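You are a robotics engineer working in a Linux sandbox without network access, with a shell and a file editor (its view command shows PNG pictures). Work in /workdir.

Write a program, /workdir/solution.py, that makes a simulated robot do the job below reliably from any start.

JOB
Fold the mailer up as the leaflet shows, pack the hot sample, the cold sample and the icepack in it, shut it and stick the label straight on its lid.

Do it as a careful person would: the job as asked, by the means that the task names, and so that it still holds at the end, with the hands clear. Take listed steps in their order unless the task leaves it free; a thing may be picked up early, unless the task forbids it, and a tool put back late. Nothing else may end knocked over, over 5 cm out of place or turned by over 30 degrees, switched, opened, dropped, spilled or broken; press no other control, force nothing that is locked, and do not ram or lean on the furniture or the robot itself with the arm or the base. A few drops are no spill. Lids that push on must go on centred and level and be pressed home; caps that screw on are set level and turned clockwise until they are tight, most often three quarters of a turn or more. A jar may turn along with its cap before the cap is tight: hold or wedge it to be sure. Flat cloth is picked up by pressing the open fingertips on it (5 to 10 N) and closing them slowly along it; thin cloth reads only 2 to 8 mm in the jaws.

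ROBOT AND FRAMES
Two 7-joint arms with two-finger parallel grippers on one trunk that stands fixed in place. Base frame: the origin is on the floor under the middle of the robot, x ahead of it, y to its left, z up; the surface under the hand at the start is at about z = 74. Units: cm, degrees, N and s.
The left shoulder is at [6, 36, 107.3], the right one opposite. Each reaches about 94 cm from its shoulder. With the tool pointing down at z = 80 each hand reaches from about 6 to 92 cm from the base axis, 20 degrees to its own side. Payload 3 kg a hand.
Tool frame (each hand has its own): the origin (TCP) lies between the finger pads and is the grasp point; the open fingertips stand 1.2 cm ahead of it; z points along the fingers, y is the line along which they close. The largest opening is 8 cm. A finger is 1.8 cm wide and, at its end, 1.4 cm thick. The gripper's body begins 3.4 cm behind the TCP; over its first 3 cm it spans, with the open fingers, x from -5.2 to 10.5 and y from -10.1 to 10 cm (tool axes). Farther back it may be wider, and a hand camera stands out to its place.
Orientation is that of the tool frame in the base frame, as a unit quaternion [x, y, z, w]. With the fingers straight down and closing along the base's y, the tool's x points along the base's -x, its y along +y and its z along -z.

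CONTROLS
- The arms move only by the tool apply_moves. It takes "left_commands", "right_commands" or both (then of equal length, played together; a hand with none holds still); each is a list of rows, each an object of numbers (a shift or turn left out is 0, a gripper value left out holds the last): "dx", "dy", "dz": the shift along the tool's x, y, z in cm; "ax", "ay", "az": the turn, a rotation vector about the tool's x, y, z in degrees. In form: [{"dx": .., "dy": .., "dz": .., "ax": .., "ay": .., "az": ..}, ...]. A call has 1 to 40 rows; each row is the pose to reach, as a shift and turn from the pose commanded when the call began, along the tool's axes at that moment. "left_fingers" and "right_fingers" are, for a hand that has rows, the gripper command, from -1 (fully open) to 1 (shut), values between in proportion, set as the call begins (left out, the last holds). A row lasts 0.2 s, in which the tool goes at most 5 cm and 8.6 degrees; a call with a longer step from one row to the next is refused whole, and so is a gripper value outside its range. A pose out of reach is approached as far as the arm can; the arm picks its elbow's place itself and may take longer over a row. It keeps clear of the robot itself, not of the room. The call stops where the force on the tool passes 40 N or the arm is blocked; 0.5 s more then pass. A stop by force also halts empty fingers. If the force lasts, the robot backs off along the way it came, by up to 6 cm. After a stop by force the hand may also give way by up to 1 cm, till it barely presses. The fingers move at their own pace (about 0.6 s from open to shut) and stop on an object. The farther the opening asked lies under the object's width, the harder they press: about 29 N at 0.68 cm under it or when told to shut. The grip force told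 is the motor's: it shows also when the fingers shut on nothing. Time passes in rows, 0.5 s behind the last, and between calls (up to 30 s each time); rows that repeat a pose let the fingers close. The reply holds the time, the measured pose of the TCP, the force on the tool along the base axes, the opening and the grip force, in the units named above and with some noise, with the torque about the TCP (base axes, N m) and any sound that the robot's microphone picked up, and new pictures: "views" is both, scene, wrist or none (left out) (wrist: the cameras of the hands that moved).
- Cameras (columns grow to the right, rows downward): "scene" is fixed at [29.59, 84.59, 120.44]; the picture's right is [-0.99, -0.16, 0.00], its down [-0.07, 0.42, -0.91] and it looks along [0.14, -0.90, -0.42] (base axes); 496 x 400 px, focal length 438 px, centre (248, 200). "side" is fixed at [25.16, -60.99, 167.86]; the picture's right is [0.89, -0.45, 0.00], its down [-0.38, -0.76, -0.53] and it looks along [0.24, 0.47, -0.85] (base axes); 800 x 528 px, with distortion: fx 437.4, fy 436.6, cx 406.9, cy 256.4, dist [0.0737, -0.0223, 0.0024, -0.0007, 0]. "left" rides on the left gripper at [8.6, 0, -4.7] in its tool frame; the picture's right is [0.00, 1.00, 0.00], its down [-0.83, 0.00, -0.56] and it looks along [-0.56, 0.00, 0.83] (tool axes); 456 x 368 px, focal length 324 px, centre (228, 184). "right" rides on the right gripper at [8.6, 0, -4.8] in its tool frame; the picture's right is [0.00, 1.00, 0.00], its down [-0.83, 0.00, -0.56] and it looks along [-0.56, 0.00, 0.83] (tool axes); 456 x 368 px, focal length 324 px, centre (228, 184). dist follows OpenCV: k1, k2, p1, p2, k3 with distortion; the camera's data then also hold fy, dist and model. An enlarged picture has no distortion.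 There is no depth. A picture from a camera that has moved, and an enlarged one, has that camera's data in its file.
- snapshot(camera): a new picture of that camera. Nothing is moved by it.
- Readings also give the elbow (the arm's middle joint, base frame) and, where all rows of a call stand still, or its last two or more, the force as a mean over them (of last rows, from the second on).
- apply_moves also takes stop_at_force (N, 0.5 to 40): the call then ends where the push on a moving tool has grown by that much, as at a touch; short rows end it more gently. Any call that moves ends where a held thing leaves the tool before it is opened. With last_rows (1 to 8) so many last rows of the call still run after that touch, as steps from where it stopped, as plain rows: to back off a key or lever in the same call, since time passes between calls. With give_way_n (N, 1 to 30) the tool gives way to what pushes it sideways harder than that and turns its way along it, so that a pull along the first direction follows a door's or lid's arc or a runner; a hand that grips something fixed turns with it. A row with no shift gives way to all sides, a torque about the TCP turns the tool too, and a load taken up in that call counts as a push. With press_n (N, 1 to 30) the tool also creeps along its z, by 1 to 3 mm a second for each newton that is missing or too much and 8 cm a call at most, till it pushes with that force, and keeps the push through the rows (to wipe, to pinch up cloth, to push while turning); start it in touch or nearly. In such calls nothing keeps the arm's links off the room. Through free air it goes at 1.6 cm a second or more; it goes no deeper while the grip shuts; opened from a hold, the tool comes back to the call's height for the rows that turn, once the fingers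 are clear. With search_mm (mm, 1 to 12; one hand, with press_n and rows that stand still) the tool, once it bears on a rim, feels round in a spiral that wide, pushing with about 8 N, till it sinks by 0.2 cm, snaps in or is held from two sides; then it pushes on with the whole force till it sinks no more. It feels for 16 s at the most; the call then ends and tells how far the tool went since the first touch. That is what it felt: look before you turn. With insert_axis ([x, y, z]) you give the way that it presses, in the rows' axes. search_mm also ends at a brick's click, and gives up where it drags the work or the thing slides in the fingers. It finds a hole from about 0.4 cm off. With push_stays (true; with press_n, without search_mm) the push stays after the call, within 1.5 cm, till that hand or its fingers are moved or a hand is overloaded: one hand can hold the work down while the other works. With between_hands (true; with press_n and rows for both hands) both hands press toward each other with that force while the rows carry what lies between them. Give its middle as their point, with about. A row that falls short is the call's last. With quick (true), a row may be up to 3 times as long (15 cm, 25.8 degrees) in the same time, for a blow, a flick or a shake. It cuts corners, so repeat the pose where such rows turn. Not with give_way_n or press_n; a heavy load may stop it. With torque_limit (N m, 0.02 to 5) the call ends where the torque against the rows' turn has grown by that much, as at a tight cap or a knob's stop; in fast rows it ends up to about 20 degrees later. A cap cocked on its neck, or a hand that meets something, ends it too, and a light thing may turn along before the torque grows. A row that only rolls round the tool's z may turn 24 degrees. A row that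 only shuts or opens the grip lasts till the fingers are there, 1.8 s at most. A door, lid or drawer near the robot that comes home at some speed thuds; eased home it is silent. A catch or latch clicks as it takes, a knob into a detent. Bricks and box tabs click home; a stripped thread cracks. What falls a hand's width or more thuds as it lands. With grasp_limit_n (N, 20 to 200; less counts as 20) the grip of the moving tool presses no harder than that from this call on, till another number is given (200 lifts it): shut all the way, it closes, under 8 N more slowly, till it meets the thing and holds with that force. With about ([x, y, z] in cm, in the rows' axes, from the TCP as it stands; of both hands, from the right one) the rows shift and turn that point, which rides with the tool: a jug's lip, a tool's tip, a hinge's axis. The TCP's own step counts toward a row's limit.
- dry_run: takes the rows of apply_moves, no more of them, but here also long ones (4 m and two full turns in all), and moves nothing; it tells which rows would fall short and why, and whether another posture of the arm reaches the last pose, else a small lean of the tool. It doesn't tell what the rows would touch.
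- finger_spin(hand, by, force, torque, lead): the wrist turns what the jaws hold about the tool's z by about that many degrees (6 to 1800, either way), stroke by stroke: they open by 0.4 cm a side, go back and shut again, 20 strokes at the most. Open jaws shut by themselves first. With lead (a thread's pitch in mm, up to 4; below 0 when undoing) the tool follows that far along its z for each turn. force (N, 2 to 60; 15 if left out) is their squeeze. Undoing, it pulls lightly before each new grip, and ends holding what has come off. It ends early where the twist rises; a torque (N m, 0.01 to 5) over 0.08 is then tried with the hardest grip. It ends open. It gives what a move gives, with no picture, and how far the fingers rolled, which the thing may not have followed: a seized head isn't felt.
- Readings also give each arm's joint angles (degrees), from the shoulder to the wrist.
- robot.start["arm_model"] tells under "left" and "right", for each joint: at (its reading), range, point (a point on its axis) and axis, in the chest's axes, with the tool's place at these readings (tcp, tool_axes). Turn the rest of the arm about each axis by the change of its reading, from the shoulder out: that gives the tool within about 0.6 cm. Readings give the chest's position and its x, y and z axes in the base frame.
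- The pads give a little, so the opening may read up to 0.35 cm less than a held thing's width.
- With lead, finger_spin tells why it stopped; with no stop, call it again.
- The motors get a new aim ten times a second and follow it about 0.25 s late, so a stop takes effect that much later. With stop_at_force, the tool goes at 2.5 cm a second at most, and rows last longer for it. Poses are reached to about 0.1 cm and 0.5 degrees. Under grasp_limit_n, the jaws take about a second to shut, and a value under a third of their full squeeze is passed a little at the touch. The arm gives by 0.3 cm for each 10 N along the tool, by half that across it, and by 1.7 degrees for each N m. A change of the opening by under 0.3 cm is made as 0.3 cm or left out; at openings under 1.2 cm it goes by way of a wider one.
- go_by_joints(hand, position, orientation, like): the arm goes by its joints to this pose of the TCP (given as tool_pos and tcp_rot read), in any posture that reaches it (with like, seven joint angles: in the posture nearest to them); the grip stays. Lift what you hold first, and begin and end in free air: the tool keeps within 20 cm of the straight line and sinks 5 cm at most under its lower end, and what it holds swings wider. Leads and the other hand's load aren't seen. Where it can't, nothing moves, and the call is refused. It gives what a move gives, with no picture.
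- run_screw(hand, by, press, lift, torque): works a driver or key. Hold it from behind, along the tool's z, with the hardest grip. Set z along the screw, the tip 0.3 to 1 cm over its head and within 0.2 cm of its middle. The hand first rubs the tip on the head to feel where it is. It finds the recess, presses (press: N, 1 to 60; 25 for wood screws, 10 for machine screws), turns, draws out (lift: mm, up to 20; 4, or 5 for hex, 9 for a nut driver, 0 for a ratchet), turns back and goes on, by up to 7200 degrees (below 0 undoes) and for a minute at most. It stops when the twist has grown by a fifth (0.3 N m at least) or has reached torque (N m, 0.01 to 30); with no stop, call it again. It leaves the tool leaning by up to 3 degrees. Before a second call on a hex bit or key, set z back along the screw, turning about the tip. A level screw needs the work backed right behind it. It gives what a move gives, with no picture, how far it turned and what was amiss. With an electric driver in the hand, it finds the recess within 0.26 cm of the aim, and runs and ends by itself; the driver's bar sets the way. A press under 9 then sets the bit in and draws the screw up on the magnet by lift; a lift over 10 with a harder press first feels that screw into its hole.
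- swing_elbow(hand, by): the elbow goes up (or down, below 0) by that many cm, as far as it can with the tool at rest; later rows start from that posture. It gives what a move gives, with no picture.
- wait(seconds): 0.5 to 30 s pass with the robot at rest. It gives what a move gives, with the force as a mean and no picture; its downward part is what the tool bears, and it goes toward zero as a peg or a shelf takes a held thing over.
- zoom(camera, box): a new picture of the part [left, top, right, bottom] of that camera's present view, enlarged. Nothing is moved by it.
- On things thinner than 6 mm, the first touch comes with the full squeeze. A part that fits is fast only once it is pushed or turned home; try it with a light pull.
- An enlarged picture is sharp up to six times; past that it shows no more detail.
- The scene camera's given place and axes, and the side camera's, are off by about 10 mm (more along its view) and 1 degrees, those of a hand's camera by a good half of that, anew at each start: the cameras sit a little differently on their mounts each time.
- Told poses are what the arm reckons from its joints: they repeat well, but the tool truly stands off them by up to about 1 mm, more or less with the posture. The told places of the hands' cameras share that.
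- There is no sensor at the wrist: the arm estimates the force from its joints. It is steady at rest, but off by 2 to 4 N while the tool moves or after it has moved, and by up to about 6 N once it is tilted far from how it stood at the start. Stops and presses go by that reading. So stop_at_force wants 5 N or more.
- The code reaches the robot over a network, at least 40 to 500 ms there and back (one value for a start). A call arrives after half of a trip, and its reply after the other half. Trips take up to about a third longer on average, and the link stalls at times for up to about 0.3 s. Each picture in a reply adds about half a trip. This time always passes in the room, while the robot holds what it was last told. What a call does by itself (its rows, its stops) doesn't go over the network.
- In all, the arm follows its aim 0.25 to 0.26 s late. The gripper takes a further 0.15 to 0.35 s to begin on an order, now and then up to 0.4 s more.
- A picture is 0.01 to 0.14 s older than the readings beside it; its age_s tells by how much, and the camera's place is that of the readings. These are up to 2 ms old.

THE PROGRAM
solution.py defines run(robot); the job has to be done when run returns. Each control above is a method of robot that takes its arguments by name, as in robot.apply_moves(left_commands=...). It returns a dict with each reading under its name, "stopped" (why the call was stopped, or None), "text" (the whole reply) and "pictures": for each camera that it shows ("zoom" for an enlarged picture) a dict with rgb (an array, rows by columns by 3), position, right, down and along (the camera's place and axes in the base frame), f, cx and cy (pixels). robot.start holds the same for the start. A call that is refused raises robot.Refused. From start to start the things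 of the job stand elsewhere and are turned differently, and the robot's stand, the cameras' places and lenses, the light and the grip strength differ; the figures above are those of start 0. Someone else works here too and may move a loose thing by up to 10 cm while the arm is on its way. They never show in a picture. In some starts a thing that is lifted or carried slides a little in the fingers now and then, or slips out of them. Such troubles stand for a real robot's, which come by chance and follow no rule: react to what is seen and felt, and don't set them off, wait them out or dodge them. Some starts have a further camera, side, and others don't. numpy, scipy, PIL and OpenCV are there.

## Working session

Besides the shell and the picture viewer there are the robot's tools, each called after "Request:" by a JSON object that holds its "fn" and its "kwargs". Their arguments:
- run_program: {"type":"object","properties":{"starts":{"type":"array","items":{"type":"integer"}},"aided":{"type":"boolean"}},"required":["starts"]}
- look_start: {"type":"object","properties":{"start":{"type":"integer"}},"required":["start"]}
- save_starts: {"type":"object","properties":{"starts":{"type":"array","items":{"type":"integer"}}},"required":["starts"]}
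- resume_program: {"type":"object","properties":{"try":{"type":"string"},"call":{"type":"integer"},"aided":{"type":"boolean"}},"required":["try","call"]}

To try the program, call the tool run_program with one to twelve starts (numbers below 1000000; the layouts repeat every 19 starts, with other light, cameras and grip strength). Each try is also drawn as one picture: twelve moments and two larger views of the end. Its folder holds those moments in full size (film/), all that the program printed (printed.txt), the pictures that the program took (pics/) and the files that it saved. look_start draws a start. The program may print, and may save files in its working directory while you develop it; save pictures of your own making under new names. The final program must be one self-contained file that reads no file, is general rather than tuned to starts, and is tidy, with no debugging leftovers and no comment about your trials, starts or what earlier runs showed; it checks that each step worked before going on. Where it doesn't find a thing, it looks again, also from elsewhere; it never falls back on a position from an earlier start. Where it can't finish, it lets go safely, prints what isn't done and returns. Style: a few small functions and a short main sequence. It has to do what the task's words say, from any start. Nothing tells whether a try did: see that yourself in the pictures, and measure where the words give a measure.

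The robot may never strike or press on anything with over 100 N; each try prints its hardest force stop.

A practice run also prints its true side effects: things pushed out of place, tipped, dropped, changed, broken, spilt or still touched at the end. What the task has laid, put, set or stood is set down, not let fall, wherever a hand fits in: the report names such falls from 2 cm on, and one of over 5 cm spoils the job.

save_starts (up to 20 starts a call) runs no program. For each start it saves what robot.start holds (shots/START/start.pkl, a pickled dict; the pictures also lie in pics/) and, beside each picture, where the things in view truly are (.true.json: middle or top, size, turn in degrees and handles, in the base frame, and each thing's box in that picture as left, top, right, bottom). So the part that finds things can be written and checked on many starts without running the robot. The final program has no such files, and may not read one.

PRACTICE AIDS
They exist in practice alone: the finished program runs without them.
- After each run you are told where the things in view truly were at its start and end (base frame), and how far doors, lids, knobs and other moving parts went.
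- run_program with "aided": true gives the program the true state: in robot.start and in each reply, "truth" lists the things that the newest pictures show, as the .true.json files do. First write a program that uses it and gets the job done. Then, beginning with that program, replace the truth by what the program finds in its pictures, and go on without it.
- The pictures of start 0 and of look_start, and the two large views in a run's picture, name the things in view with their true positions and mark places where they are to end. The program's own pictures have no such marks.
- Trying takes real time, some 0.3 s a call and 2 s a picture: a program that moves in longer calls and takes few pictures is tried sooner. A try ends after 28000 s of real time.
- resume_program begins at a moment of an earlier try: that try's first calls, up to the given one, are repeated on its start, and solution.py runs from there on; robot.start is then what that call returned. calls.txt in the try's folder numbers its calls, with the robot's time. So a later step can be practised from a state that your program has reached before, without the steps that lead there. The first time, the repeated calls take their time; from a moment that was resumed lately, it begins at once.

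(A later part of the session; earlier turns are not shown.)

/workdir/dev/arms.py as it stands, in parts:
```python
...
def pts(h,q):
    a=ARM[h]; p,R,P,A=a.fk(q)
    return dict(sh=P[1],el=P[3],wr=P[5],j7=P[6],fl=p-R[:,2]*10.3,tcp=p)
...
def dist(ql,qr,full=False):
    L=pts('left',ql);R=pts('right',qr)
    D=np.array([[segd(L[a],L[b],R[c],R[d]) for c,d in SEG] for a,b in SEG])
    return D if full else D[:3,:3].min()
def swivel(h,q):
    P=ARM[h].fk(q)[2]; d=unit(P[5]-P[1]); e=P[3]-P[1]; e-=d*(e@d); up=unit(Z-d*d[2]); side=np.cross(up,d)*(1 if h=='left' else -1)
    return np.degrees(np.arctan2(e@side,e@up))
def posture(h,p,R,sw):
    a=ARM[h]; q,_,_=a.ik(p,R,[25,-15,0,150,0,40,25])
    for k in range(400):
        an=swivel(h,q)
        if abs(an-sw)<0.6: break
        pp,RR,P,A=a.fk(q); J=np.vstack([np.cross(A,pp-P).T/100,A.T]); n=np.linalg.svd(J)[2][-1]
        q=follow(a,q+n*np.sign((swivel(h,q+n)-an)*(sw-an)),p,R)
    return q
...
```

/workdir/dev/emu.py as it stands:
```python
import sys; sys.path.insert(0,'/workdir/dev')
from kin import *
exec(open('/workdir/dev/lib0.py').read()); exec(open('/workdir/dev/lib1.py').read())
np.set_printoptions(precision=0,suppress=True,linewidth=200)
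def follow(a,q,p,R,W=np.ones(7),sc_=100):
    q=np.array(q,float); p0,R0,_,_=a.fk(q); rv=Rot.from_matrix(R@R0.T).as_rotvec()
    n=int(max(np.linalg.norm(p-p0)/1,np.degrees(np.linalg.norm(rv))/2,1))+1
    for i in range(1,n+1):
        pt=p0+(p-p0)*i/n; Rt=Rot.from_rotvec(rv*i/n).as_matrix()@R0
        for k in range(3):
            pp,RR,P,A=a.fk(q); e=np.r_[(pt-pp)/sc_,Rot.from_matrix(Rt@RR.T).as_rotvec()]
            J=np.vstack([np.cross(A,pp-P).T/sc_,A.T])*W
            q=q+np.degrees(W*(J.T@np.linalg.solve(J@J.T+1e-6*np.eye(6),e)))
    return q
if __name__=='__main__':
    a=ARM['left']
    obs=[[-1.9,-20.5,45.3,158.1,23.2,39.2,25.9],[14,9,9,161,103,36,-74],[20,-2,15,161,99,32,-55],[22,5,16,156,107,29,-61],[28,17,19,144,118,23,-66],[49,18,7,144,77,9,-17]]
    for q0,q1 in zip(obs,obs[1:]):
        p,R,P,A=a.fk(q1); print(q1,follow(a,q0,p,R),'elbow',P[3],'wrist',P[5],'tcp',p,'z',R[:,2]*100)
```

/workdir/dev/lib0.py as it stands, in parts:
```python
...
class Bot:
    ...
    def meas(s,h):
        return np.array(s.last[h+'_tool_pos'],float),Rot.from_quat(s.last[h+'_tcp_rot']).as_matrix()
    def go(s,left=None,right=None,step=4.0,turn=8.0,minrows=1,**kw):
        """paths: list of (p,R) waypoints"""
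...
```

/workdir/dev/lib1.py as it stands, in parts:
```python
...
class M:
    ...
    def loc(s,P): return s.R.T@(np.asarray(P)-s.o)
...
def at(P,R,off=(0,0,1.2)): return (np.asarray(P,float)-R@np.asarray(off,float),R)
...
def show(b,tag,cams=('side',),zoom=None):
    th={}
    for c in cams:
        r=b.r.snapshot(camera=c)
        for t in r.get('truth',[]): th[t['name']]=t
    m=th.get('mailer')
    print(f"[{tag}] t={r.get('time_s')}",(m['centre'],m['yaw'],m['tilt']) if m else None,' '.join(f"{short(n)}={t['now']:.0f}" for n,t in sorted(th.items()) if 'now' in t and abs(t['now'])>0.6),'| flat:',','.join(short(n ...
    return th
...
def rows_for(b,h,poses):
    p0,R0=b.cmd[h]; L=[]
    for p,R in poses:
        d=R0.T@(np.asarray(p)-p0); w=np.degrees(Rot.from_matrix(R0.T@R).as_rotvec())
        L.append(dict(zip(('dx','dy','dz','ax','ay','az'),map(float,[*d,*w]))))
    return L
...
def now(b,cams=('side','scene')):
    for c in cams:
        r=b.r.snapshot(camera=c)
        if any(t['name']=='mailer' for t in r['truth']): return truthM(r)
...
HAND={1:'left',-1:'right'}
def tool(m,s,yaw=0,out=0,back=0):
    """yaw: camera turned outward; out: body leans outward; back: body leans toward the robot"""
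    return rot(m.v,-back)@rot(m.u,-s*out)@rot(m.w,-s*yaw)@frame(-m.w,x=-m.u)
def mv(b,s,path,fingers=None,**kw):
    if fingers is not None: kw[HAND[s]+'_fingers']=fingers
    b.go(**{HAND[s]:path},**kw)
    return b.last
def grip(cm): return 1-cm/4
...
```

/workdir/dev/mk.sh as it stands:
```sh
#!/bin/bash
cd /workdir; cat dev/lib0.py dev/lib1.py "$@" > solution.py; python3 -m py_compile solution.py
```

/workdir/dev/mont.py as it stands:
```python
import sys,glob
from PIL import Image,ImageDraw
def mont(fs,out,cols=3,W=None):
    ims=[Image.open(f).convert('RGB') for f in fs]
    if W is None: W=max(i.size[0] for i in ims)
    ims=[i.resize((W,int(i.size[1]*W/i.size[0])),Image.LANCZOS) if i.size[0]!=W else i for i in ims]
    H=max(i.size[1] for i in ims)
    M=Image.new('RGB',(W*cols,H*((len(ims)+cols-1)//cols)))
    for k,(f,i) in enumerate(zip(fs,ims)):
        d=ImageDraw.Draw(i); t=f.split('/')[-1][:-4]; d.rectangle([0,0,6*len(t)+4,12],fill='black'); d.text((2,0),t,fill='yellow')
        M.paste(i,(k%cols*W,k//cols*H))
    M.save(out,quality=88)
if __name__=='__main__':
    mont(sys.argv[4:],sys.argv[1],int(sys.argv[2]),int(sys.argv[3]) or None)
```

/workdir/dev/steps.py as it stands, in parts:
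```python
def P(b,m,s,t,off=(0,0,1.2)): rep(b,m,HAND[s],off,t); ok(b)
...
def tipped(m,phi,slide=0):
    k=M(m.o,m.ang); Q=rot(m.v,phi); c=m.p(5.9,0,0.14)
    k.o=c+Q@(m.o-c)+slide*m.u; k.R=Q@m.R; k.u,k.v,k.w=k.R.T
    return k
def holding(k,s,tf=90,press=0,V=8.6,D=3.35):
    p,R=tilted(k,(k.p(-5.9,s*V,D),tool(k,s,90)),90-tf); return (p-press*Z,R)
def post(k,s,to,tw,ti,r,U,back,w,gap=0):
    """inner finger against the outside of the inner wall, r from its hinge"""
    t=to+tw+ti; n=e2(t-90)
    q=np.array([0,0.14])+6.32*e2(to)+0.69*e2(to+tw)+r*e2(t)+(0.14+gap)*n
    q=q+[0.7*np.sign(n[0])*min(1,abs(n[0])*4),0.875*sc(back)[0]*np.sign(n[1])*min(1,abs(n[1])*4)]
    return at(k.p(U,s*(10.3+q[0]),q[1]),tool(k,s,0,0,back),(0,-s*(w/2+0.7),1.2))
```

```bash
cd /workdir; cat > dev/e51.py <<'E'
HIDE={'Rfe','Rbe'}
def main(b):
    m=now(b); s=1; W=4.6; SL=-14
    both=lambda A,H,**k:b.go(**{HAND[s]:A,HAND[-s]:H},**k)
    K=lambda ph:tipped(m,ph,np.interp(ph,[15,65],[0,SL]))
    for rng in ((5,45),(45,80)):
        mv(b,-s,[holding(K(ph),-s,91,np.interp(ph,[0,80],[0.1,0.3])) for ph in np.arange(rng[0],rng[1]+1,5)],step=2,views='wrist'); P(b,K(rng[1]),-s,f'tip {rng[1]}')
    k=K(80)
    mv(b,-s,[holding(k,-s,80,0.35)],turn=4,views='wrist'); P(b,k,-s,'tf 80')
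    show(b,'S',('side','scene'))
    p,R=post(k,s,0,0,0,3,-3.5,70,W,2.0)
    mv(b,s,[(p+12*Z+3*m.v*s,R),(p+8*Z,R),(p,R)],grip(W),views='wrist'); P(b,k,s,'behind')
    for rng in ((0,25),(30,55)):
        mv(b,s,[post(k,s,t,min(t,8),min(t,8),3,-3.5,70,W) for t in np.arange(rng[0],rng[1]+1,5)],step=1,views='wrist'); P(b,k,s,f'o {rng[1]}')
    both([post(K(ph),s,55,8,8,3,-3.5,70,W) for ph in (82,84,86,88,90)],[holding(K(ph),-s,ph,0.35) for ph in (82,84,86,88,90)],views='wrist'); k=K(90); P(b,k,s,'up')
    mv(b,s,[post(k,s,t,8,8,3,-3.5,70,W) for t in np.arange(60,91,5)],step=1,views='wrist'); P(b,k,s,'o 90')
    for tw in (20,35,50,65,78):
        f=(tw-8)/70
        mv(b,s,[post(k,s,90,tw,8+4*f,3+1.4*f,-3.5*(1-f),70-50*f,W)],step=0.7,turn=4,views='wrist'); P(b,k,s,f'tw {tw}')
    show(b,'over',('side','scene'))
    O=lambda a,z,w:at(k.p(0,s*(10.3+a),z),tool(k,s,0,0,20),(0,s*w/2,1.2))
    for z in (6.0,5.0,4.0,3.2):
        mv(b,s,[O(0.2,z,W)],step=0.4,views='wrist'); P(b,k,s,f'down {z}')
    for w in (3.7,2.9,2.1,1.3):
        mv(b,s,[O(0.2,3.2,w)]*3,grip(w),views='wrist'); P(b,k,s,f'w {w}')
    mv(b,s,[O(0.14,3.2,0.97)]*5,1,views='wrist'); P(b,k,s,'shut')
    mv(b,s,[O(0.14,3.2,0.97)]*4,grip(4),views='wrist'); P(b,k,s,'open')
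    show(b,'rolled',('side','scene',HAND[s]))
E
dev/mk.sh dev/steps.py dev/e51.py
```

```text
(no output)
```

Request:
{"fn": "resume_program", "kwargs": {"try": "057_start16", "call": 65, "aided": true}}

```text
start 16: the program ran to its end; ended at 149 s after 10 calls; force stops 1, the hardest at 40 N; side effects: sample box front is still touched; sample box left inner is still touched; picture: runs/060_start16/film.png
truly, at the start (base frame, cm): mailer middle [38.5, -7.3, 74.1], turned -88.0 degrees; hot sample middle [56.5, 29.9, 75.2], turned 12.0 degrees; mailer inside top [38.9, -7.3, 74.3], turned -88.0 degrees; cold sample middle [54.6, 37.1, 75.2], turned 15.0 degrees; icepack middle [52.7, 44.4, 75.2], turned 18.0 degrees; label middle [46.2, -41.2, 81.5], turned -115.0 degrees; sample box leaflet middle [80.9, -15.8, 87.3], turned -105.0 degrees; sample tray middle [54.6, 37.1, 74.4], turned 15.0 degrees; mailer tuck flap middle [65.0, -6.6, 74.1], turned to -0.0 degrees (shut 90.0, open 0.0); mailer right lid wing middle [56.8, -18.4, 74.1], turned to 0.0 degrees (shut 90.0, open 0.0); mailer lid middle [56.4, -6.8, 74.1], turned to -0.0 degrees (shut 90.0, open 0.0); mailer right back ear middle [47.8, -19.7, 74.1], turned to 0.0 degrees (shut 90.0, open 0.0); mailer left inner wall middle [38.0, 13.1, 74.1], turned to 0.0 degrees (shut 90.0, open 0.0); mailer back wall middle [47.6, -7.1, 74.1], turned to -0.0 degrees (shut 90.0, open 0.0); mailer left wall top middle [38.1, 9.7, 74.1], turned to 0.0 degrees (shut 90.0, open 0.0); mailer left back ear middle [47.1, 5.5, 74.1], turned to 0.0 degrees (shut 90.0, open 0.0)
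truly, at the end (base frame, cm): mailer middle [35.8, -6.3, 80.1], turned -90.0 degrees; hot sample middle [56.5, 29.9, 75.2], turned 12.0 degrees; mailer inside top [36.0, -6.3, 79.7], turned -90.0 degrees; cold sample middle [54.6, 37.1, 75.2], turned 15.0 degrees; icepack middle [52.7, 44.4, 75.2], turned 18.0 degrees; label middle [46.2, -41.2, 81.5], turned -115.0 degrees; mailer right front ear middle [39.2, -17.1, 83.5], turned to 71.3 degrees (shut 90.0, open 0.0); mailer left inner wall middle [44.2, 9.5, 79.9], turned to 3.1 degrees (shut 90.0, open 0.0); mailer left wall top middle [41.2, 7.8, 80.0], turned to 3.5 degrees (shut 90.0, open 0.0); mailer right outer wall middle [36.0, -19.8, 80.1], turned to 0.5 degrees (shut 90.0, open 0.0); mailer front wall middle [39.2, -6.3, 86.1], turned to 87.0 degrees (shut 90.0, open 0.0); mailer right back ear middle [38.7, -17.0, 76.7], turned to 73.4 degrees (shut 90.0, open 0.0); mailer left outer wall middle [38.4, 5.8, 80.1], turned to 55.6 degrees (shut 90.0, open 0.0); mailer left front ear middle [39.0, 3.9, 83.5], turned to 85.1 degrees (shut 90.0, open 0.0); mailer right wall top middle [36.0, -23.3, 80.0], turned to -0.0 degrees (shut 90.0, open 0.0); mailer left back ear middle [38.6, 3.8, 76.9], turned to 88.3 degrees (shut 90.0, open 0.0)
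truly, parts that move: mailer tuck flap turns from 90 (shut) to 0 (open) degrees: -0 at the start, -0 to -0 on the way, -0 at the end; mailer right lid wing turns from 90 (shut) to 0 (open) degrees: 0 at the start, 0 to 0.1 on the way, 0.1 at the end; mailer lid turns from 90 (shut) to 0 (open) degrees: -0 at the start, -0.1 to -0 on the way, -0.1 at the end; mailer right back ear turns from 90 (shut) to 0 (open) degrees: 0 at the start, 0 to 73.6 on the way, 73.4 at the end; mailer left inner wall turns from 90 (shut) to 0 (open) degrees: 0 at the start, 0 to 3.5 on the way, 3.1 at the end; mailer back wall turns from 90 (shut) to 0 (open) degrees: -0 at the start, -0 to 71.9 on the way, 71.9 at the end; mailer left wall top turns from 90 (shut) to 0 (open) degrees: 0 at the start, 0 to 4.8 on the way, 3.5 at the end; mailer left back ear turns from 90 (shut) to 0 (open) degrees: 0 at the start, 0 to 149 on the way, 88.3 at the end
tip 45 tip [-5.35 -8.64  1.79] F [-2.4  3.   4.2] Fo [-0.8 -0.1  1.6] 0.3 (array([ 0.7, -0.1,  0.4]), -87.0, 40) B=64.1 F=92.4 Lfe=78.3  
tip 80 tip [-5.74 -8.63  2.23] F [-31.2   1.6   6.6] Fo [-2.1  0.1 -1.1] 0.44 (array([ 0.5, -0.1,  1.3]), -87.0, 71) B=70.6 F=92.5  
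tf 80 tip [-5.62 -8.65  1.92] F [-10.4   2.2  -1.5] Fo [-1.8  0.5 -1. ] 0.26 (array([ 0.4, -0.1,  1.1]), -87.0, 69) B=68.9 F=92.3  
[S] t=None ([35.1, -6.4, 79.7], -87.0, 69) B=69 F=92 Lfe=78 Rbe=73 Rfe=71 | flat: Liw,Lwt,Riw,Rwing,Row
behind tip [-3.62 23.24 -2.84] F [-0.3 -0.2 -2.4] Fo [-11.3   3.1  -2.8] 4.64 (array([ 0.4, -0.1,  1.1]), -87.0, 69) B=68.9 F=92.3 Lfe=78.3  
o 25 tip [-4.03 22.64  4.34] F [-16.4   4.2  -2.5] Fo [-13.4   4.7   5.8] 4.58 (array([0.5, 0. , 1.5]), -89.0, 72) B=71.9 F=88.4 Lfe=80.5 Liw=1.6 Low=27.2 Lwt=3.9 Row=3.5  
o 55 tip [-3.67 18.97  7.94] F [-4.9  1.7 -3.1] Fo [-14.3   3.4   2.1] 4.64 (array([0.4, 0. , 1.3]), -89.0, 72) F=90.1 Lbe=78.4 Lfe=87.7 Liw=3.5 Low=61.8 Lwt=4.8 Row=3.3  
STOPPED stopped in row 5 (right hand): the force on the tool passed its limit at 40 N (the readings are from after the stop); the commanded pose is now the measured one
up tip [-3.83 18.99  8.02] F [-0.8  0.3  0.5] Fo [-1.7  2.3 -0.5] 4.64 (array([-0.1, -0. ,  0.8]), -90.0, 92) F=87.0 Lbe=88.3 Lfe=85.2 Liw=3.1 Low=55.6 Lwt=3.6  
['stopped in row 5 (right hand): the force on the tool passed its limit at 40 N (the readings are from after the stop); the commanded pose is now the measured one']
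ABORT
```

```bash
cd /workdir; python3 - <<'E'
s=open('dev/e51.py').read()
s=s.replace("holding(K(ph),-s,91,np.interp(ph,[0,80],[0.1,0.3]))","holding(K(ph),-s,np.interp(ph,[40,80],[88,80]),-0.03)")
s=s.replace("holding(k,-s,80,0.35)],turn=4","holding(k,-s,80,0.3)],step=0.15")
s=s.replace("0,0,0,3,-3.5,70,W,2.0","0,0,0,3,-3.8,92,W,2.0").replace("min(t,8),3,-3.5,70,W","min(t,8),3,-3.8,92,W").replace("55,8,8,3,-3.5,70,W","55,8,8,3,-3.8,92,W")
s=s.replace("post(k,s,t,8,8,3,-3.5,70,W)","post(k,s,t,8,8,3,-3.8,np.interp(t,[55,90],[92,70]),W)").replace("-3.5*(1-f)","-3.8*(1-f)").replace("holding(K(ph),-s,ph,0.35)","holding(K(ph),-s,ph,0.3)")
open('dev/e51.py','w').write(s)
E
dev/mk.sh dev/steps.py dev/e51.py
```

```text
(no output)
```

Request:
{"fn": "resume_program", "kwargs": {"try": "057_start16", "call": 65, "aided": true}}

```text
start 16: the program ran to its end; ended at 158 s after 15 calls; force stops 0; side effects: sample box front is still touched; sample box left inner is still touched; picture: runs/061_start16/film.png
truly, at the start (base frame, cm): mailer middle [38.5, -7.3, 74.1], turned -88.0 degrees; hot sample middle [56.5, 29.9, 75.2], turned 12.0 degrees; mailer inside top [38.9, -7.3, 74.3], turned -88.0 degrees; cold sample middle [54.6, 37.1, 75.2], turned 15.0 degrees; icepack middle [52.7, 44.4, 75.2], turned 18.0 degrees; label middle [46.2, -41.2, 81.5], turned -115.0 degrees; sample box leaflet middle [80.9, -15.8, 87.3], turned -105.0 degrees; sample tray middle [54.6, 37.1, 74.4], turned 15.0 degrees; mailer tuck flap middle [65.0, -6.6, 74.1], turned to -0.0 degrees (shut 90.0, open 0.0); mailer right lid wing middle [56.8, -18.4, 74.1], turned to 0.0 degrees (shut 90.0, open 0.0); mailer lid middle [56.4, -6.8, 74.1], turned to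 -0.0 degrees (shut 90.0, open 0.0); mailer right back ear middle [47.8, -19.7, 74.1], turned to 0.0 degrees (shut 90.0, open 0.0); mailer left inner wall middle [38.0, 13.1, 74.1], turned to 0.0 degrees (shut 90.0, open 0.0); mailer back wall middle [47.6, -7.1, 74.1], turned to -0.0 degrees (shut 90.0, open 0.0); mailer left wall top middle [38.1, 9.7, 74.1], turned to 0.0 degrees (shut 90.0, open 0.0); mailer left back ear middle [47.1, 5.5, 74.1], turned to 0.0 degrees (shut 90.0, open 0.0)
truly, at the end (base frame, cm): mailer middle [35.7, -6.3, 80.0], turned -88.0 degrees; hot sample middle [56.5, 29.9, 75.2], turned 12.0 degrees; mailer inside top [35.9, -6.3, 79.6], turned -88.0 degrees; cold sample middle [54.6, 37.1, 75.2], turned 15.0 degrees; icepack middle [52.7, 44.4, 75.2], turned 18.0 degrees; label middle [46.2, -41.2, 81.5], turned -115.0 degrees; mailer right front ear middle [38.9, -17.0, 83.4], turned to 71.4 degrees (shut 90.0, open 0.0); mailer left wall top middle [41.9, 3.9, 80.2], turned to 55.4 degrees (shut 90.0, open 0.0); mailer left inner wall middle [43.4, 0.8, 80.2], turned to 10.4 degrees (shut 90.0, open 0.0); mailer left front ear middle [38.2, 3.8, 83.3], turned to 90.0 degrees (shut 90.0, open 0.0); mailer left outer wall middle [38.5, 4.1, 80.1], turned to 90.4 degrees (shut 90.0, open 0.0); mailer right outer wall middle [36.2, -19.8, 80.0], turned to 0.4 degrees (shut 90.0, open 0.0); mailer left back ear middle [38.5, 3.8, 76.8], turned to 90.0 degrees (shut 90.0, open 0.0); mailer front wall middle [38.7, -6.2, 85.9], turned to 92.3 degrees (shut 90.0, open 0.0); mailer left lid wing middle [47.6, 5.6, 74.2], turned to 0.2 degrees (shut 90.0, open 0.0); mailer right back ear middle [39.2, -16.9, 76.7], turned to 73.4 degrees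 (shut 90.0, open 0.0)
truly, parts that move: mailer tuck flap turns from 90 (shut) to 0 (open) degrees: -0 at the start, -0 to -0 on the way, -0 at the end; mailer right lid wing turns from 90 (shut) to 0 (open) degrees: 0 at the start, 0 to 0.1 on the way, 0.1 at the end; mailer lid turns from 90 (shut) to 0 (open) degrees: -0 at the start, -0.1 to 0.1 on the way, 0.1 at the end; mailer right back ear turns from 90 (shut) to 0 (open) degrees: 0 at the start, 0 to 73.4 on the way, 73.4 at the end; mailer left inner wall turns from 90 (shut) to 0 (open) degrees: 0 at the start, 0 to 11.5 on the way, 10.4 at the end; mailer back wall turns from 90 (shut) to 0 (open) degrees: -0 at the start, -0 to 74.4 on the way, 74.1 at the end; mailer left wall top turns from 90 (shut) to 0 (open) degrees: 0 at the start, 0 to 56.2 on the way, 55.4 at the end; mailer left back ear turns from 90 (shut) to 0 (open) degrees: 0 at the start, 0 to 90 on the way, 90 at the end
tip 45 tip [-5.75 -8.65  1.79] F [-2.2  2.5  1.2] Fo [-0.2  0.2  1.5] 0.26 (array([ 0.2, -0.1,  0.2]), -87.0, 42) B=64.1 F=90.0 Lfe=78.3  
tip 80 tip [-5.98 -8.62  1.92] F [-10.7   4.2  -1.3] Fo [-1.   1.5  0.3] 0.26 (array([ 0.2, -0. ,  0.5]), -87.0, 74) B=74.4 F=86.9 Lfe=78.3  
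tf 80 tip [-5.86 -8.61  1.88] F [-18.8   3.2  -0.7] Fo [-0.8  1.5  0.4] 0.28 (array([ 0.2, -0. ,  0.5]), -87.0, 74) B=74.2 F=88.9 Lfe=78.3  
[S] t=None ([34.5, -6.4, 79.8], -87.0, 74) B=74 F=89 Lfe=78 Rbe=73 Rfe=72 | flat: Liw,lid,Riw,Rwing,Row
behind tip [-3.87 23.32 -2.84] F [-1.1  0.7  1.6] Fo [-17.7   3.9  -2.2] 4.64 (array([ 0.2, -0. ,  0.5]), -87.0, 74) B=74.1 F=89.1 Lfe=78.3  
o 25 tip [-3.88 22.67  4.17] F [ 0.1  2.7 -1.7] Fo [-19.1   4.4   0.7] 4.62 (array([0.3, 0. , 0.7]), -87.0, 75) F=88.0 Lbe=76.0 Lfe=79.0 Liw=5.4 Low=25.2 Lwt=6.9  
o 55 tip [-4.13 19.03  7.92] F [-7.2  3.2 -0.2] Fo [-18.    4.6   3.2] 4.62 (array([0.3, 0. , 0.7]), -87.0, 75) F=88.1 Lbe=78.1 Lfe=86.1 Liw=3.1 Low=57.5 Lwt=4.5  
up tip [-4.05 19.1   7.91] F [-3.7  3.1  1.2] Fo [-30.8   2.5   5.4] 4.62 (array([ 0. , -0. ,  0.9]), -87.0, 87) F=92.4 Lbe=85.3 Lfe=88.5 Liw=3.9 Low=55.7 Lwt=4.8  
o 90 tip [-3.8  13.2  10.85] F [-1.6  3.9 -1.4] Fo [-26.4   1.8   5. ] 4.6 (array([ 0. , -0. ,  0.8]), -89.0, 89) F=92.3 Lbe=89.9 Lfe=89.9 Liw=6.2 Low=90.4 Lwt=8.9  
tw 20 tip [-3.31 12.4  10.81] F [-3.   3.7 -0.2] Fo [-26.2   1.4   5.3] 4.6 (array([ 0. , -0. ,  0.8]), -89.0, 89) F=92.3 Lbe=90.0 Lfe=89.9 Liw=11.5 Low=90.4 Lwt=18.8  
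tw 35 tip [-2.46 11.21 10.35] F [-2.1  3.7 -1.2] Fo [-27.2   2.7   5.1] 4.6 (array([ 0. , -0. ,  0.8]), -89.0, 89) F=92.3 Lbe=90.0 Lfe=90.0 Liw=10.9 Low=90.4 Lwt=38.8  
tw 50 tip [-1.67 10.15  9.5 ] F [-2.8  4.   2.4] Fo [-27.9   2.6   4. ] 4.62 (array([ 0. , -0. ,  0.7]), -88.0, 89) F=92.3 Lbe=90.0 Lfe=90.0 Liw=10.5 Low=90.4 Lwt=56.2  
off left 1.81 [44.88  4.39 82.49] [43.81  3.5  81.33] [-120.0, -45.8, 144.5, 100.4, 43.6, 95.3, 6.9] ['left hand out of reach, approached as far as the arm can: row 1 (row 1: the arm would meet the other arm; short by 0.6 cm and 4.0 degrees)', 'chest axes: [[1.0, 0.0, 0.0002], [0.0, 1.0, -0.0001], [-0.0002, 0.0001, 1.0]]']
tw 65 tip [-1.68 10.18  9.53] F [-1.4  3.1  2.2] Fo [-28.4   3.    3.8] 4.64 (array([ 0. , -0. ,  0.7]), -88.0, 89) F=92.3 Lbe=90.0 Lfe=90.0 Liw=10.4 Low=90.4 Lwt=55.4  
['left hand out of reach, approached as far as the arm can: row 1 (row 1: the arm would meet the other arm; short by 0.6 cm and 4.0 degrees)']
ABORT
```

```bash
cd /workdir; cat runs/061_start16/calls.txt | tail -16 | tr '\n' ';'; ls runs/061_start16/film; python3 dev/mont.py /tmp/a.jpg 2 700 $(ls runs/061_start16/film/*.png | tail -1) $(ls runs/061_start16/pics/*left.png | tail -1); cd dev; python3 - <<'E'
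from arms import *
np.set_printoptions(precision=1)
print(pts('left',[-120.0, -45.8, 144.5, 100.4, 43.6, 95.3, 6.9]),swivel('left',[-120.0, -45.8, 144.5, 100.4, 43.6, 95.3, 6.9]))
E
```

```text
65 132.8 s go_by_joints;66 132.9 s snapshot;67 135.5 s apply_moves;68 137.9 s apply_moves;69 139.2 s apply_moves;70 139.5 s snapshot;71 139.7 s snapshot;72 143.1 s apply_moves;73 145.6 s apply_moves;74 147.6 s apply_moves;75 149.4 s apply_moves;76 152.2 s apply_moves;77 153.6 s apply_moves;78 155.0 s apply_moves;79 157.3 s apply_moves;80 158.2 s apply_moves;00_130s.png
01_130s.png
02_138s.png
03_138s.png
04_140s.png
05_140s.png
06_148s.png
07_148s.png
08_157s.png
09_157s.png
10_158s.png
11_158s.png
{'sh': array([  6. ,  36. , 107.3]), 'el': array([ 23.8,  14.7, 124.5]), 'wr': array([ 55.1,   6.1, 102.4]), 'j7': array([52.5,  4.8, 88.9]), 'fl': array([52.8,  4.8, 89.1]), 'tcp': array([44.9,  4.3, 82.5])} -24.69915453612936
```

View /tmp/a.jpg

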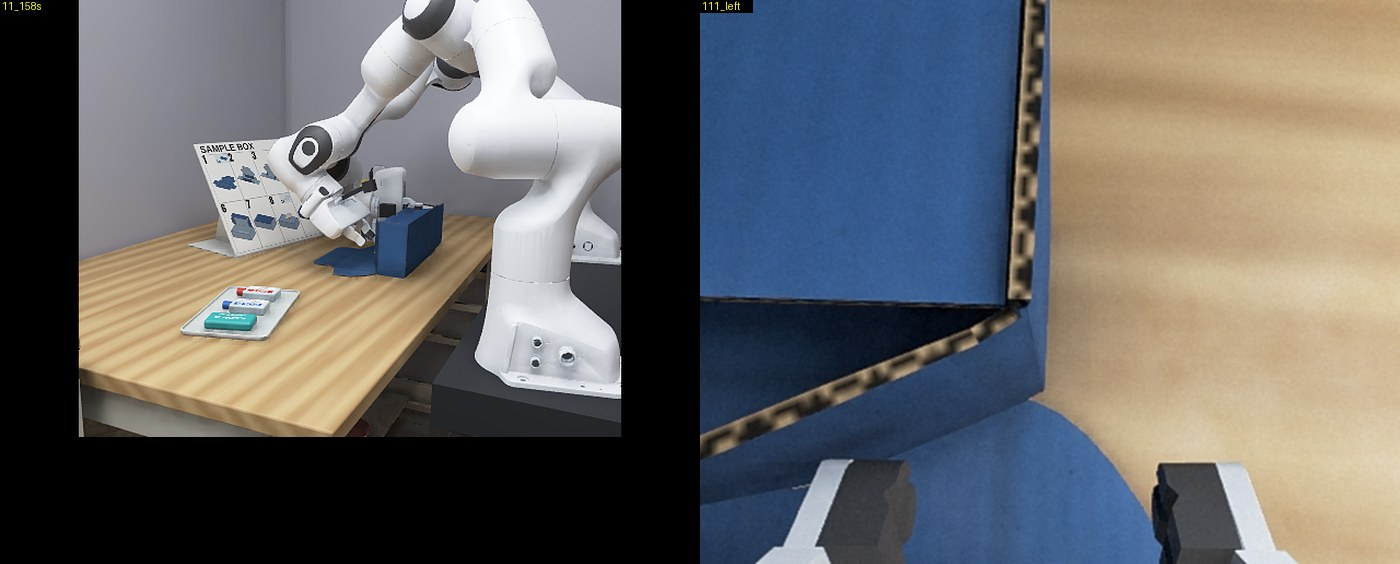

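```bash
cd /workdir/dev; cat > t2.py <<'E'
from arms import *
exec(open('steps.py').read())
np.set_printoptions(precision=0)
m=M((43.2,-5.9),2)
k=tipped(m,90,-14); qr=[8,50,15,99,17,118,-70]
for sw in (0,20,35,50):
  q=posture('left',m.p(0,27,20),tool(m,1),sw); print('start',q)
  for a in [(0,0,0,3,-3.5,92),(45,8,8,3,-3.5,92),(90,8,8,3,-3.5,70),(90,40,12,3.5,-2,45),(90,78,12,4.4,0,20)]:
    q=follow(ARM['left'],q,*post(k,1,*a,4.6)); P_=pts('left',q); print(a,q,P_['el'],P_['wr'],round(swivel('left',q)),round(dist(q,qr),1))
E
python3 t2.py; cd ..; sed -i 's/^HIDE=.*/HIDE={"Rfe","Rbe"}; JOINTS=True/; s/    m=now(b); s=1; W=4.6; SL=-14/    m=now(b); s=1; W=4.6; SL=-14; reset(b,1,(m.p(0,27,20),tool(m,1)),OUT)/' dev/e51.py; dev/mk.sh dev/steps.py dev/e51.py
```

```text
start [ 23. -14.  -1. 156.  -0.  38.  25.]
(0, 0, 0, 3, -3.5, 92) [ 27.  -6.   8. 169.  -1.  15.  39.] [ 10.  33. 140.] [ 25.  22. 105.] -1 35.5
(45, 8, 8, 3, -3.5, 92) [ 25.   4.   6. 155.  -5.  19.  38.] [ 15.  31. 138.] [ 33.  20. 105.] 0 30.5
(90, 8, 8, 3, -3.5, 70) [ 22.  20.  10. 127.  10.  51.  27.] [ 22.  28. 134.] [ 45.  11. 107.] 3 22.7
(90, 40, 12, 3.5, -2, 45) [ 19.  36.  12. 107.  16.  78.  24.] [ 29.  26. 128.] [ 54.   9. 103.] 7 19.7
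(90, 78, 12, 4.4, 0, 20) [ 17.  55.  15.  88.  21. 101.  27.] [ 34.  25. 119.] [59.  7. 95.] 13 16.8
start [ 75. -23. -56. 155. -29.  42.  46.]
(0, 0, 0, 3, -3.5, 92) [ 82.  -9. -54. 168. -29.  17.  57.] [ 13.  37. 139.] [ 28.  24. 105.] 7 35.5
(45, 8, 8, 3, -3.5, 92) [ 90.   8. -55. 155.  15.  20.  23.] [ 13.  27. 138.] [ 32.  18. 105.] -6 30.5
(90, 8, 8, 3, -3.5, 70) [ 73.  26. -41. 125.  34.  57.  10.] [ 17.  19. 133.] [ 45.   9. 107.] -17 22.7
(90, 40, 12, 3.5, -2, 45) [ 59.  41. -33. 104.  39.  88.   8.] [ 23.  16. 127.] [ 54.   7. 104.] -21 19.7
(90, 78, 12, 4.4, 0, 20) [ 48.  57. -23.  85.  44. 113.  11.] [ 29.  16. 118.] [59.  5. 96.] -20 16.8
start [ 89. -36. -71. 153. -46.  51.  58.]
(0, 0, 0, 3, -3.5, 92) [103. -19. -81. 166. -53.  25.  74.] [ 16.  43. 138.] [ 30.  25. 105.] 19 35.5
(45, 8, 8, 3, -3.5, 92) [ 131.  -20. -108.  152.  -47.   28.   67.] [ 21.  41. 136.] [ 37.  22. 105.] 19 30.5
(90, 8, 8, 3, -3.5, 70) [ 149.  -43. -116.  125.  -33.   57.   57.] [ 31.  42. 128.] [ 48.  15. 106.] 38 22.7
(90, 40, 12, 3.5, -2, 45) [ 158.  -59. -121.  106.  -21.   79.   51.] [ 36.  40. 120.] [ 56.  12. 101.] 48 19.7
(90, 78, 12, 4.4, 0, 20) [ 167.  -74. -125.   88.  -10.   98.   51.] [ 38.  37. 111.] [60. 10. 93.] 54 16.8
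start [ 96. -50. -76. 151. -58.  62.  66.]
(0, 0, 0, 3, -3.5, 92) [108. -41. -90. 163. -74.  44.  87.] [ 20.  53. 131.] [ 32.  26. 105.] 42 35.5
(45, 8, 8, 3, -3.5, 92) [ 122.  -43. -100.  149.  -71.   47.   82.] [ 25.  51. 129.] [ 39.  23. 105.] 43 30.5
(90, 8, 8, 3, -3.5, 70) [ 142.  -58. -107.  124.  -48.   66.   67.] [ 33.  47. 122.] [ 49.  16. 105.] 54 22.7
(90, 40, 12, 3.5, -2, 45) [ 152.  -70. -112.  105.  -33.   84.   60.] [ 37.  44. 115.] [ 57.  13. 101.] 62 19.7
(90, 78, 12, 4.4, 0, 20) [ 161.  -83. -116.   88.  -20.  100.   58.] [ 39.  39. 107.] [60. 10. 92.] 67 16.8
```

Request:
{"fn": "resume_program", "kwargs": {"try": "057_start16", "call": 65, "aided": true}}

```text
start 16: the program ran to its end; ended at 163 s after 16 calls; force stops 0; side effects: sample box front is still touched; sample box left inner is still touched; picture: runs/062_start16/film.png
truly, at the start (base frame, cm): mailer middle [38.5, -7.3, 74.1], turned -88.0 degrees; hot sample middle [56.5, 29.9, 75.2], turned 12.0 degrees; mailer inside top [38.9, -7.3, 74.3], turned -88.0 degrees; cold sample middle [54.6, 37.1, 75.2], turned 15.0 degrees; icepack middle [52.7, 44.4, 75.2], turned 18.0 degrees; label middle [46.2, -41.2, 81.5], turned -115.0 degrees; sample box leaflet middle [80.9, -15.8, 87.3], turned -105.0 degrees; sample tray middle [54.6, 37.1, 74.4], turned 15.0 degrees; mailer tuck flap middle [65.0, -6.6, 74.1], turned to -0.0 degrees (shut 90.0, open 0.0); mailer right lid wing middle [56.8, -18.4, 74.1], turned to 0.0 degrees (shut 90.0, open 0.0); mailer lid middle [56.4, -6.8, 74.1], turned to -0.0 degrees (shut 90.0, open 0.0); mailer right back ear middle [47.8, -19.7, 74.1], turned to 0.0 degrees (shut 90.0, open 0.0); mailer left inner wall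 middle [38.0, 13.1, 74.1], turned to 0.0 degrees (shut 90.0, open 0.0); mailer back wall middle [47.6, -7.1, 74.1], turned to -0.0 degrees (shut 90.0, open 0.0); mailer left wall top middle [38.1, 9.7, 74.1], turned to 0.0 degrees (shut 90.0, open 0.0); mailer left back ear middle [47.1, 5.5, 74.1], turned to 0.0 degrees (shut 90.0, open 0.0)
truly, at the end (base frame, cm): mailer middle [35.6, -6.3, 80.0], turned -88.0 degrees; hot sample middle [56.5, 29.9, 75.2], turned 12.0 degrees; mailer inside top [35.8, -6.3, 79.6], turned -88.0 degrees; cold sample middle [54.6, 37.1, 75.2], turned 15.0 degrees; icepack middle [52.7, 44.4, 75.2], turned 18.0 degrees; label middle [46.2, -41.2, 81.5], turned -115.0 degrees; mailer right front ear middle [38.8, -17.0, 83.3], turned to 71.4 degrees (shut 90.0, open 0.0); mailer left wall top middle [41.9, 3.9, 80.1], turned to 54.9 degrees (shut 90.0, open 0.0); mailer left inner wall middle [43.4, 0.8, 80.1], turned to 10.4 degrees (shut 90.0, open 0.0); mailer left front ear middle [38.2, 3.8, 83.2], turned to 90.0 degrees (shut 90.0, open 0.0); mailer left outer wall middle [38.5, 4.1, 80.1], turned to 90.4 degrees (shut 90.0, open 0.0); mailer right outer wall middle [36.0, -19.8, 80.0], turned to 0.6 degrees (shut 90.0, open 0.0); mailer front wall middle [38.7, -6.2, 85.8], turned to 92.3 degrees (shut 90.0, open 0.0); mailer left back ear middle [38.4, 3.8, 76.8], turned to 90.0 degrees (shut 90.0, open 0.0); mailer left lid wing middle [47.5, 5.6, 74.2], turned to 0.2 degrees (shut 90.0, open 0.0); mailer right back ear middle [39.0, -16.9, 76.7], turned to 73.4 degrees (shut 90.0, open 0.0)
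truly, parts that move: mailer tuck flap turns from 90 (shut) to 0 (open) degrees: -0 at the start, -0 to -0 on the way, -0 at the end; mailer right lid wing turns from 90 (shut) to 0 (open) degrees: 0 at the start, 0 to 0.1 on the way, 0.1 at the end; mailer lid turns from 90 (shut) to 0 (open) degrees: -0 at the start, -0.1 to 0.1 on the way, 0.1 at the end; mailer right back ear turns from 90 (shut) to 0 (open) degrees: 0 at the start, 0 to 73.4 on the way, 73.4 at the end; mailer left inner wall turns from 90 (shut) to 0 (open) degrees: 0 at the start, 0 to 11 on the way, 10.4 at the end; mailer back wall turns from 90 (shut) to 0 (open) degrees: -0 at the start, -0 to 75 on the way, 74.4 at the end; mailer left wall top turns from 90 (shut) to 0 (open) degrees: 0 at the start, 0 to 55.1 on the way, 54.9 at the end; mailer left back ear turns from 90 (shut) to 0 (open) degrees: 0 at the start, 0 to 90 on the way, 90 at the end
-8.59  1.91] F [-17.3   2.2  -1.6] Fo [-1.1 -0.5  1.2] 0.28 (array([ 0.2, -0. ,  0.5]), -87.0, 75) B=74.5 F=88.4 Lfe=78.3  [8, 34, 16, 115, 14, 99, -73]
[S] t=None ([34.5, -6.4, 79.8], -87.0, 75) B=74 F=88 Lfe=78 Rbe=73 Rfe=72 | flat: Liw,lid,Riw,Rwing,Row
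behind tip [-3.85 23.39 -2.81] F [-1.8  0.3  1.4] Fo [-17.2   1.4  -2.9] 4.64 (array([ 0.2, -0. ,  0.5]), -87.0, 74) B=74.4 F=88.6 Lfe=78.3  [-17, -76, 99, 170, 97, 63, -4]
o 25 tip [-3.88 22.72  4.18] F [-1.4  3.1  0. ] Fo [-19.7   1.5  -0. ] 4.62 (array([0.2, 0.1, 0.6]), -87.0, 75) F=87.7 Lbe=76.0 Lfe=78.9 Liw=4.3 Low=26.6 Lwt=5.8  [-35, -79, 96, 161, 95, 66, -14]
o 55 tip [-4.11 19.04  7.89] F [-9.7  3.   1.7] Fo [-16.9   4.8   2.3] 4.62 (array([0.3, 0. , 0.7]), -87.0, 75) F=87.7 Lbe=78.8 Lfe=86.0 Liw=1.4 Low=58.7 Lwt=3.1  [-43, -79, 95, 153, 92, 67, -13]
up tip [-4.05 19.17  7.93] F [-7.5  3.9  1.8] Fo [-30.5   3.7   6.2] 4.62 (array([ 0. , -0. ,  0.8]), -87.0, 87) F=92.4 Lbe=85.5 Lfe=88.5 Liw=3.3 Low=56.4 Lwt=4.0  [-54, -76, 94, 146, 86, 74, -16]
o 90 tip [-3.79 13.27 10.87] F [-0.8  5.6 -0.9] Fo [-26.4   2.9   5. ] 4.6 (array([ 0. , -0. ,  0.8]), -89.0, 90) F=92.2 Lbe=90.0 Lfe=90.0 Liw=5.1 Low=90.4 Lwt=7.4  [-76, -70, 99, 121, 73, 92, -10]
tw 20 tip [-3.29 12.49 10.86] F [-4.4  5.   0.3] Fo [-27.1   2.7   4.8] 4.58 (array([ 0. , -0. ,  0.8]), -89.0, 90) F=92.2 Lbe=90.0 Lfe=90.0 Liw=10.9 Low=90.4 Lwt=16.1  [-83, -69, 102, 115, 70, 99, -10]
tw 35 tip [-2.42 11.26 10.39] F [-0.7  4.8  1.2] Fo [-27.1   2.7   4. ] 4.6 (array([ 0. , -0. ,  0.7]), -89.0, 90) F=92.2 Lbe=90.0 Lfe=90.0 Liw=11.0 Low=90.4 Lwt=37.4  [-91, -68, 107, 106, 68, 108, -7]
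tw 50 tip [-1.57 10.21  9.53] F [-1.8  0.6  0.7] Fo [-26.8   2.2   2. ] 4.62 (array([ 0. , -0. ,  0.6]), -88.0, 89) F=92.3 Lbe=90.0 Lfe=90.0 Liw=10.4 Low=90.4 Lwt=55.1  [-120, -46, 145, 101, 43, 95, 7]
off left 1.76 [44.89  4.43 82.37] [43.81  3.5  81.33] [-120.2, -45.5, 144.9, 100.6, 43.2, 94.7, 7.2] ['left hand out of reach, approached as far as the arm can: row 1 (row 1: the arm would meet the other arm; short by 0.6 cm and 4.0 degrees)', 'chest axes: [[1.0, 0.0, 0.0002], [0.0, 1.0, -0.0001], [-0.0002, 0.0001, 1.0]]']
tw 65 tip [-1.56 10.22  9.55] F [-1.9  0.6  0.7] Fo [-26.8   2.8   2.2] 4.62 (array([ 0. , -0. ,  0.6]), -88.0, 89) F=92.3 Lbe=90.0 Lfe=90.0 Liw=10.4 Low=90.4 Lwt=54.9  [-120, -46, 145, 101, 43, 95, 7]
['left hand out of reach, approached as far as the arm can: row 1 (row 1: the arm would meet the other arm; short by 0.6 cm and 4.0 degrees)']
ABORT
```

```bash
cd /workdir; head -3 runs/062_start16/printed.txt | cut -c1-250; tail -18 runs/062_start16/calls.txt | tr '\n' ';'; cat > dev/e52.py <<'E'
def main(b):
    m=M((43.3,-5.9),2); k=tipped(m,90,-14)
    print(b.last['right_joint angles'],k.loc(b.meas('right')[0]))
    def probe(tag,W):
        t=b.r.dry_run(left_commands=rows_for(b,'left',W))['text']; i=t.find('row'); print(tag,t[max(0,i-5):i+150].replace('\n',' ') if i>=0 else t[:100])
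    vs=np.arange(14,-4,-1.)
    for U,z,back,out,yaw in ((0,8,20,0,0),(0,8,45,0,0),(0,8,70,0,0),(0,4,20,0,0),(0,8,20,15,0),(0,8,20,0,90),(0,20,20,0,0),(3,8,0,0,0)):
        probe((U,z,back,out,yaw),[(k.p(U,v,z),tool(k,1,yaw,out,back)) for v in vs])
E
dev/mk.sh dev/steps.py dev/e52.py
```

```text
tip 45 tip [-5.71 -8.67  1.79] F [-2.8  2.2  1.3] Fo [-2.1  1.9 -0. ] 0.26 (array([ 0.3, -0.1,  0.2]), -87.0, 42) B=64.1 F=90.0 Lfe=78.3  [10, 16, 17, 137, 14, 67, -74]
tip 80 tip [-5.99 -8.59  2.01] F [-10.3   4.   -0.7] Fo [-1.3 -0.6  1.4] 0.26 (array([ 0.1, -0. ,  0.5]), -87.0, 75) B=75.0 F=86.2 Lfe=78.3  [8, 34, 16, 116, 14, 99, -73]
tf 80 tip [-5.88 -8.59  1.91] F [-17.3   2.2  -1.6] Fo [-1.1 -0.5  1.2] 0.28 (array([ 0.2, -0. ,  0.5]), -87.0, 75) B=74.5 F=88.4 Lfe=78.3  [8, 34, 16, 115, 14, 99, -73]
64 129.6 s apply_moves;65 132.8 s go_by_joints;66 132.9 s snapshot;67 136.1 s go_by_joints;68 138.6 s apply_moves;69 141.0 s apply_moves;70 142.3 s apply_moves;71 142.6 s snapshot;72 142.8 s snapshot;73 148.2 s apply_moves;74 150.7 s apply_moves;75 152.7 s apply_moves;76 154.4 s apply_moves;77 157.2 s apply_moves;78 158.6 s apply_moves;79 160.0 s apply_moves;80 162.3 s apply_moves;81 163.2 s apply_moves;
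```

Request:
{"fn": "resume_program", "kwargs": {"try": "061_start16", "call": 76, "aided": true}}

```text
start 16: the program ran to its end; ended at 154 s after 8 calls; force stops 0; side effects: sample box front is still touched; sample box left inner is still touched; picture: runs/063_start16/film.png
truly, at the start (base frame, cm): mailer middle [38.5, -7.3, 74.1], turned -88.0 degrees; hot sample middle [56.5, 29.9, 75.2], turned 12.0 degrees; mailer inside top [38.9, -7.3, 74.3], turned -88.0 degrees; cold sample middle [54.6, 37.1, 75.2], turned 15.0 degrees; icepack middle [52.7, 44.4, 75.2], turned 18.0 degrees; label middle [46.2, -41.2, 81.5], turned -115.0 degrees; sample box leaflet middle [80.9, -15.8, 87.3], turned -105.0 degrees; sample tray middle [54.6, 37.1, 74.4], turned 15.0 degrees; mailer tuck flap middle [65.0, -6.6, 74.1], turned to -0.0 degrees (shut 90.0, open 0.0); mailer right lid wing middle [56.8, -18.4, 74.1], turned to 0.0 degrees (shut 90.0, open 0.0); mailer lid middle [56.4, -6.8, 74.1], turned to -0.0 degrees (shut 90.0, open 0.0); mailer right back ear middle [47.8, -19.7, 74.1], turned to 0.0 degrees (shut 90.0, open 0.0); mailer left inner wall middle [38.0, 13.1, 74.1], turned to 0.0 degrees (shut 90.0, open 0.0); mailer back wall middle [47.6, -7.1, 74.1], turned to -0.0 degrees (shut 90.0, open 0.0); mailer left wall top middle [38.1, 9.7, 74.1], turned to 0.0 degrees (shut 90.0, open 0.0); mailer left back ear middle [47.1, 5.5, 74.1], turned to 0.0 degrees (shut 90.0, open 0.0)
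truly, at the end (base frame, cm): mailer middle [35.8, -6.3, 80.0], turned -89.0 degrees; hot sample middle [56.5, 29.9, 75.2], turned 12.0 degrees; mailer inside top [36.0, -6.3, 79.6], turned -89.0 degrees; cold sample middle [54.6, 37.1, 75.2], turned 15.0 degrees; icepack middle [52.7, 44.4, 75.2], turned 18.0 degrees; label middle [46.2, -41.2, 81.5], turned -115.0 degrees; mailer right front ear middle [38.9, -17.1, 83.4], turned to 71.4 degrees (shut 90.0, open 0.0); mailer left inner wall middle [45.6, 3.3, 80.2], turned to 6.2 degrees (shut 90.0, open 0.0); mailer left wall top middle [42.2, 4.1, 80.2], turned to 8.9 degrees (shut 90.0, open 0.0); mailer right outer wall middle [36.2, -19.8, 80.0], turned to 0.8 degrees (shut 90.0, open 0.0); mailer left front ear middle [38.4, 3.8, 83.2], turned to 89.9 degrees (shut 90.0, open 0.0); mailer front wall middle [38.8, -6.2, 85.9], turned to 92.3 degrees (shut 90.0, open 0.0); mailer left outer wall middle [38.7, 4.1, 80.1], turned to 90.4 degrees (shut 90.0, open 0.0); mailer right back ear middle [39.2, -17.0, 76.7], turned to 73.4 degrees (shut 90.0, open 0.0); mailer right wall top middle [36.3, -23.3, 80.0], turned to -0.0 degrees (shut 90.0, open 0.0); mailer left lid wing middle [47.8, 5.5, 74.2], turned to 0.2 degrees (shut 90.0, open 0.0)
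truly, parts that move: mailer tuck flap turns from 90 (shut) to 0 (open) degrees: -0 at the start, -0 to -0 on the way, -0 at the end; mailer right lid wing turns from 90 (shut) to 0 (open) degrees: 0 at the start, 0 to 0.1 on the way, 0.1 at the end; mailer lid turns from 90 (shut) to 0 (open) degrees: -0 at the start, -0.1 to -0 on the way, -0.1 at the end; mailer right back ear turns from 90 (shut) to 0 (open) degrees: 0 at the start, 0 to 73.4 on the way, 73.4 at the end; mailer left inner wall turns from 90 (shut) to 0 (open) degrees: 0 at the start, 0 to 6.2 on the way, 6.2 at the end; mailer back wall turns from 90 (shut) to 0 (open) degrees: -0 at the start, -0 to 74.4 on the way, 74.2 at the end; mailer left wall top turns from 90 (shut) to 0 (open) degrees: 0 at the start, 0 to 8.9 on the way, 8.9 at the end; mailer left back ear turns from 90 (shut) to 0 (open) degrees: 0 at the start, 0 to 85.3 on the way, 85.3 at the end
[6.2, 50.9, 15.9, 97.6, 15.9, 119.3, -69.7] [-5.82 -8.77  3.7 ]
(0, 8, 20, 0, 0) ort: row 2, 3, 4, 5, 6, 7, 8, 9, 10, 11, 12, 13, 14, 15, 16, 17, 18 (row 2: the arm would meet the other arm; short by 1.0 cm and 0.0 degrees; no clear pos
(0, 8, 45, 0, 0) ort: row 7, 8, 9, 10, 11, 12, 13, 14, 15, 16, 17, 18 (row 7: the arm would meet the other arm; short by 1.0 cm and 0.0 degrees; no clear posture reaches th
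(0, 8, 70, 0, 0) ort: row 15, 16, 17, 18 (row 15: the arm would meet the other arm; short by 1.3 cm and 0.0 degrees; no clear posture reaches the last pose from here; it do
(0, 4, 20, 0, 0) ort: row 3, 4, 5, 6, 7, 8, 9, 10, 11, 12, 13, 14, 15, 16, 17, 18 (row 3: the arm would meet the other arm; short by 1.0 cm and 0.0 degrees; no clear postur
(0, 8, 20, 15, 0) ort: row 9, 10, 11, 12, 13, 14, 15, 16, 17, 18 (row 9: the arm would meet the other arm; short by 1.0 cm and 0.0 degrees; no clear posture reaches the last
(0, 8, 20, 0, 90) ort: row 2, 3, 4, 5, 6, 7, 8, 9, 10, 11, 12, 13, 14, 15, 16, 17, 18 (row 2: the arm would meet the other arm; short by 1.0 cm and 0.0 degrees; no clear pos
(0, 20, 20, 0, 0) ort: row 6, 7, 8, 9, 10, 11, 12, 13, 14, 15, 16, 17, 18 (row 6: the arm is stretched; short by 0.7 cm and 0.0 degrees; no clear posture reaches the last po
(3, 8, 0, 0, 0) ort: row 8, 9, 10, 11, 12, 13, 14, 15, 16, 17, 18 (row 8: the arm would meet the other arm; short by 1.0 cm and 0.0 degrees; no clear posture reaches the l
```

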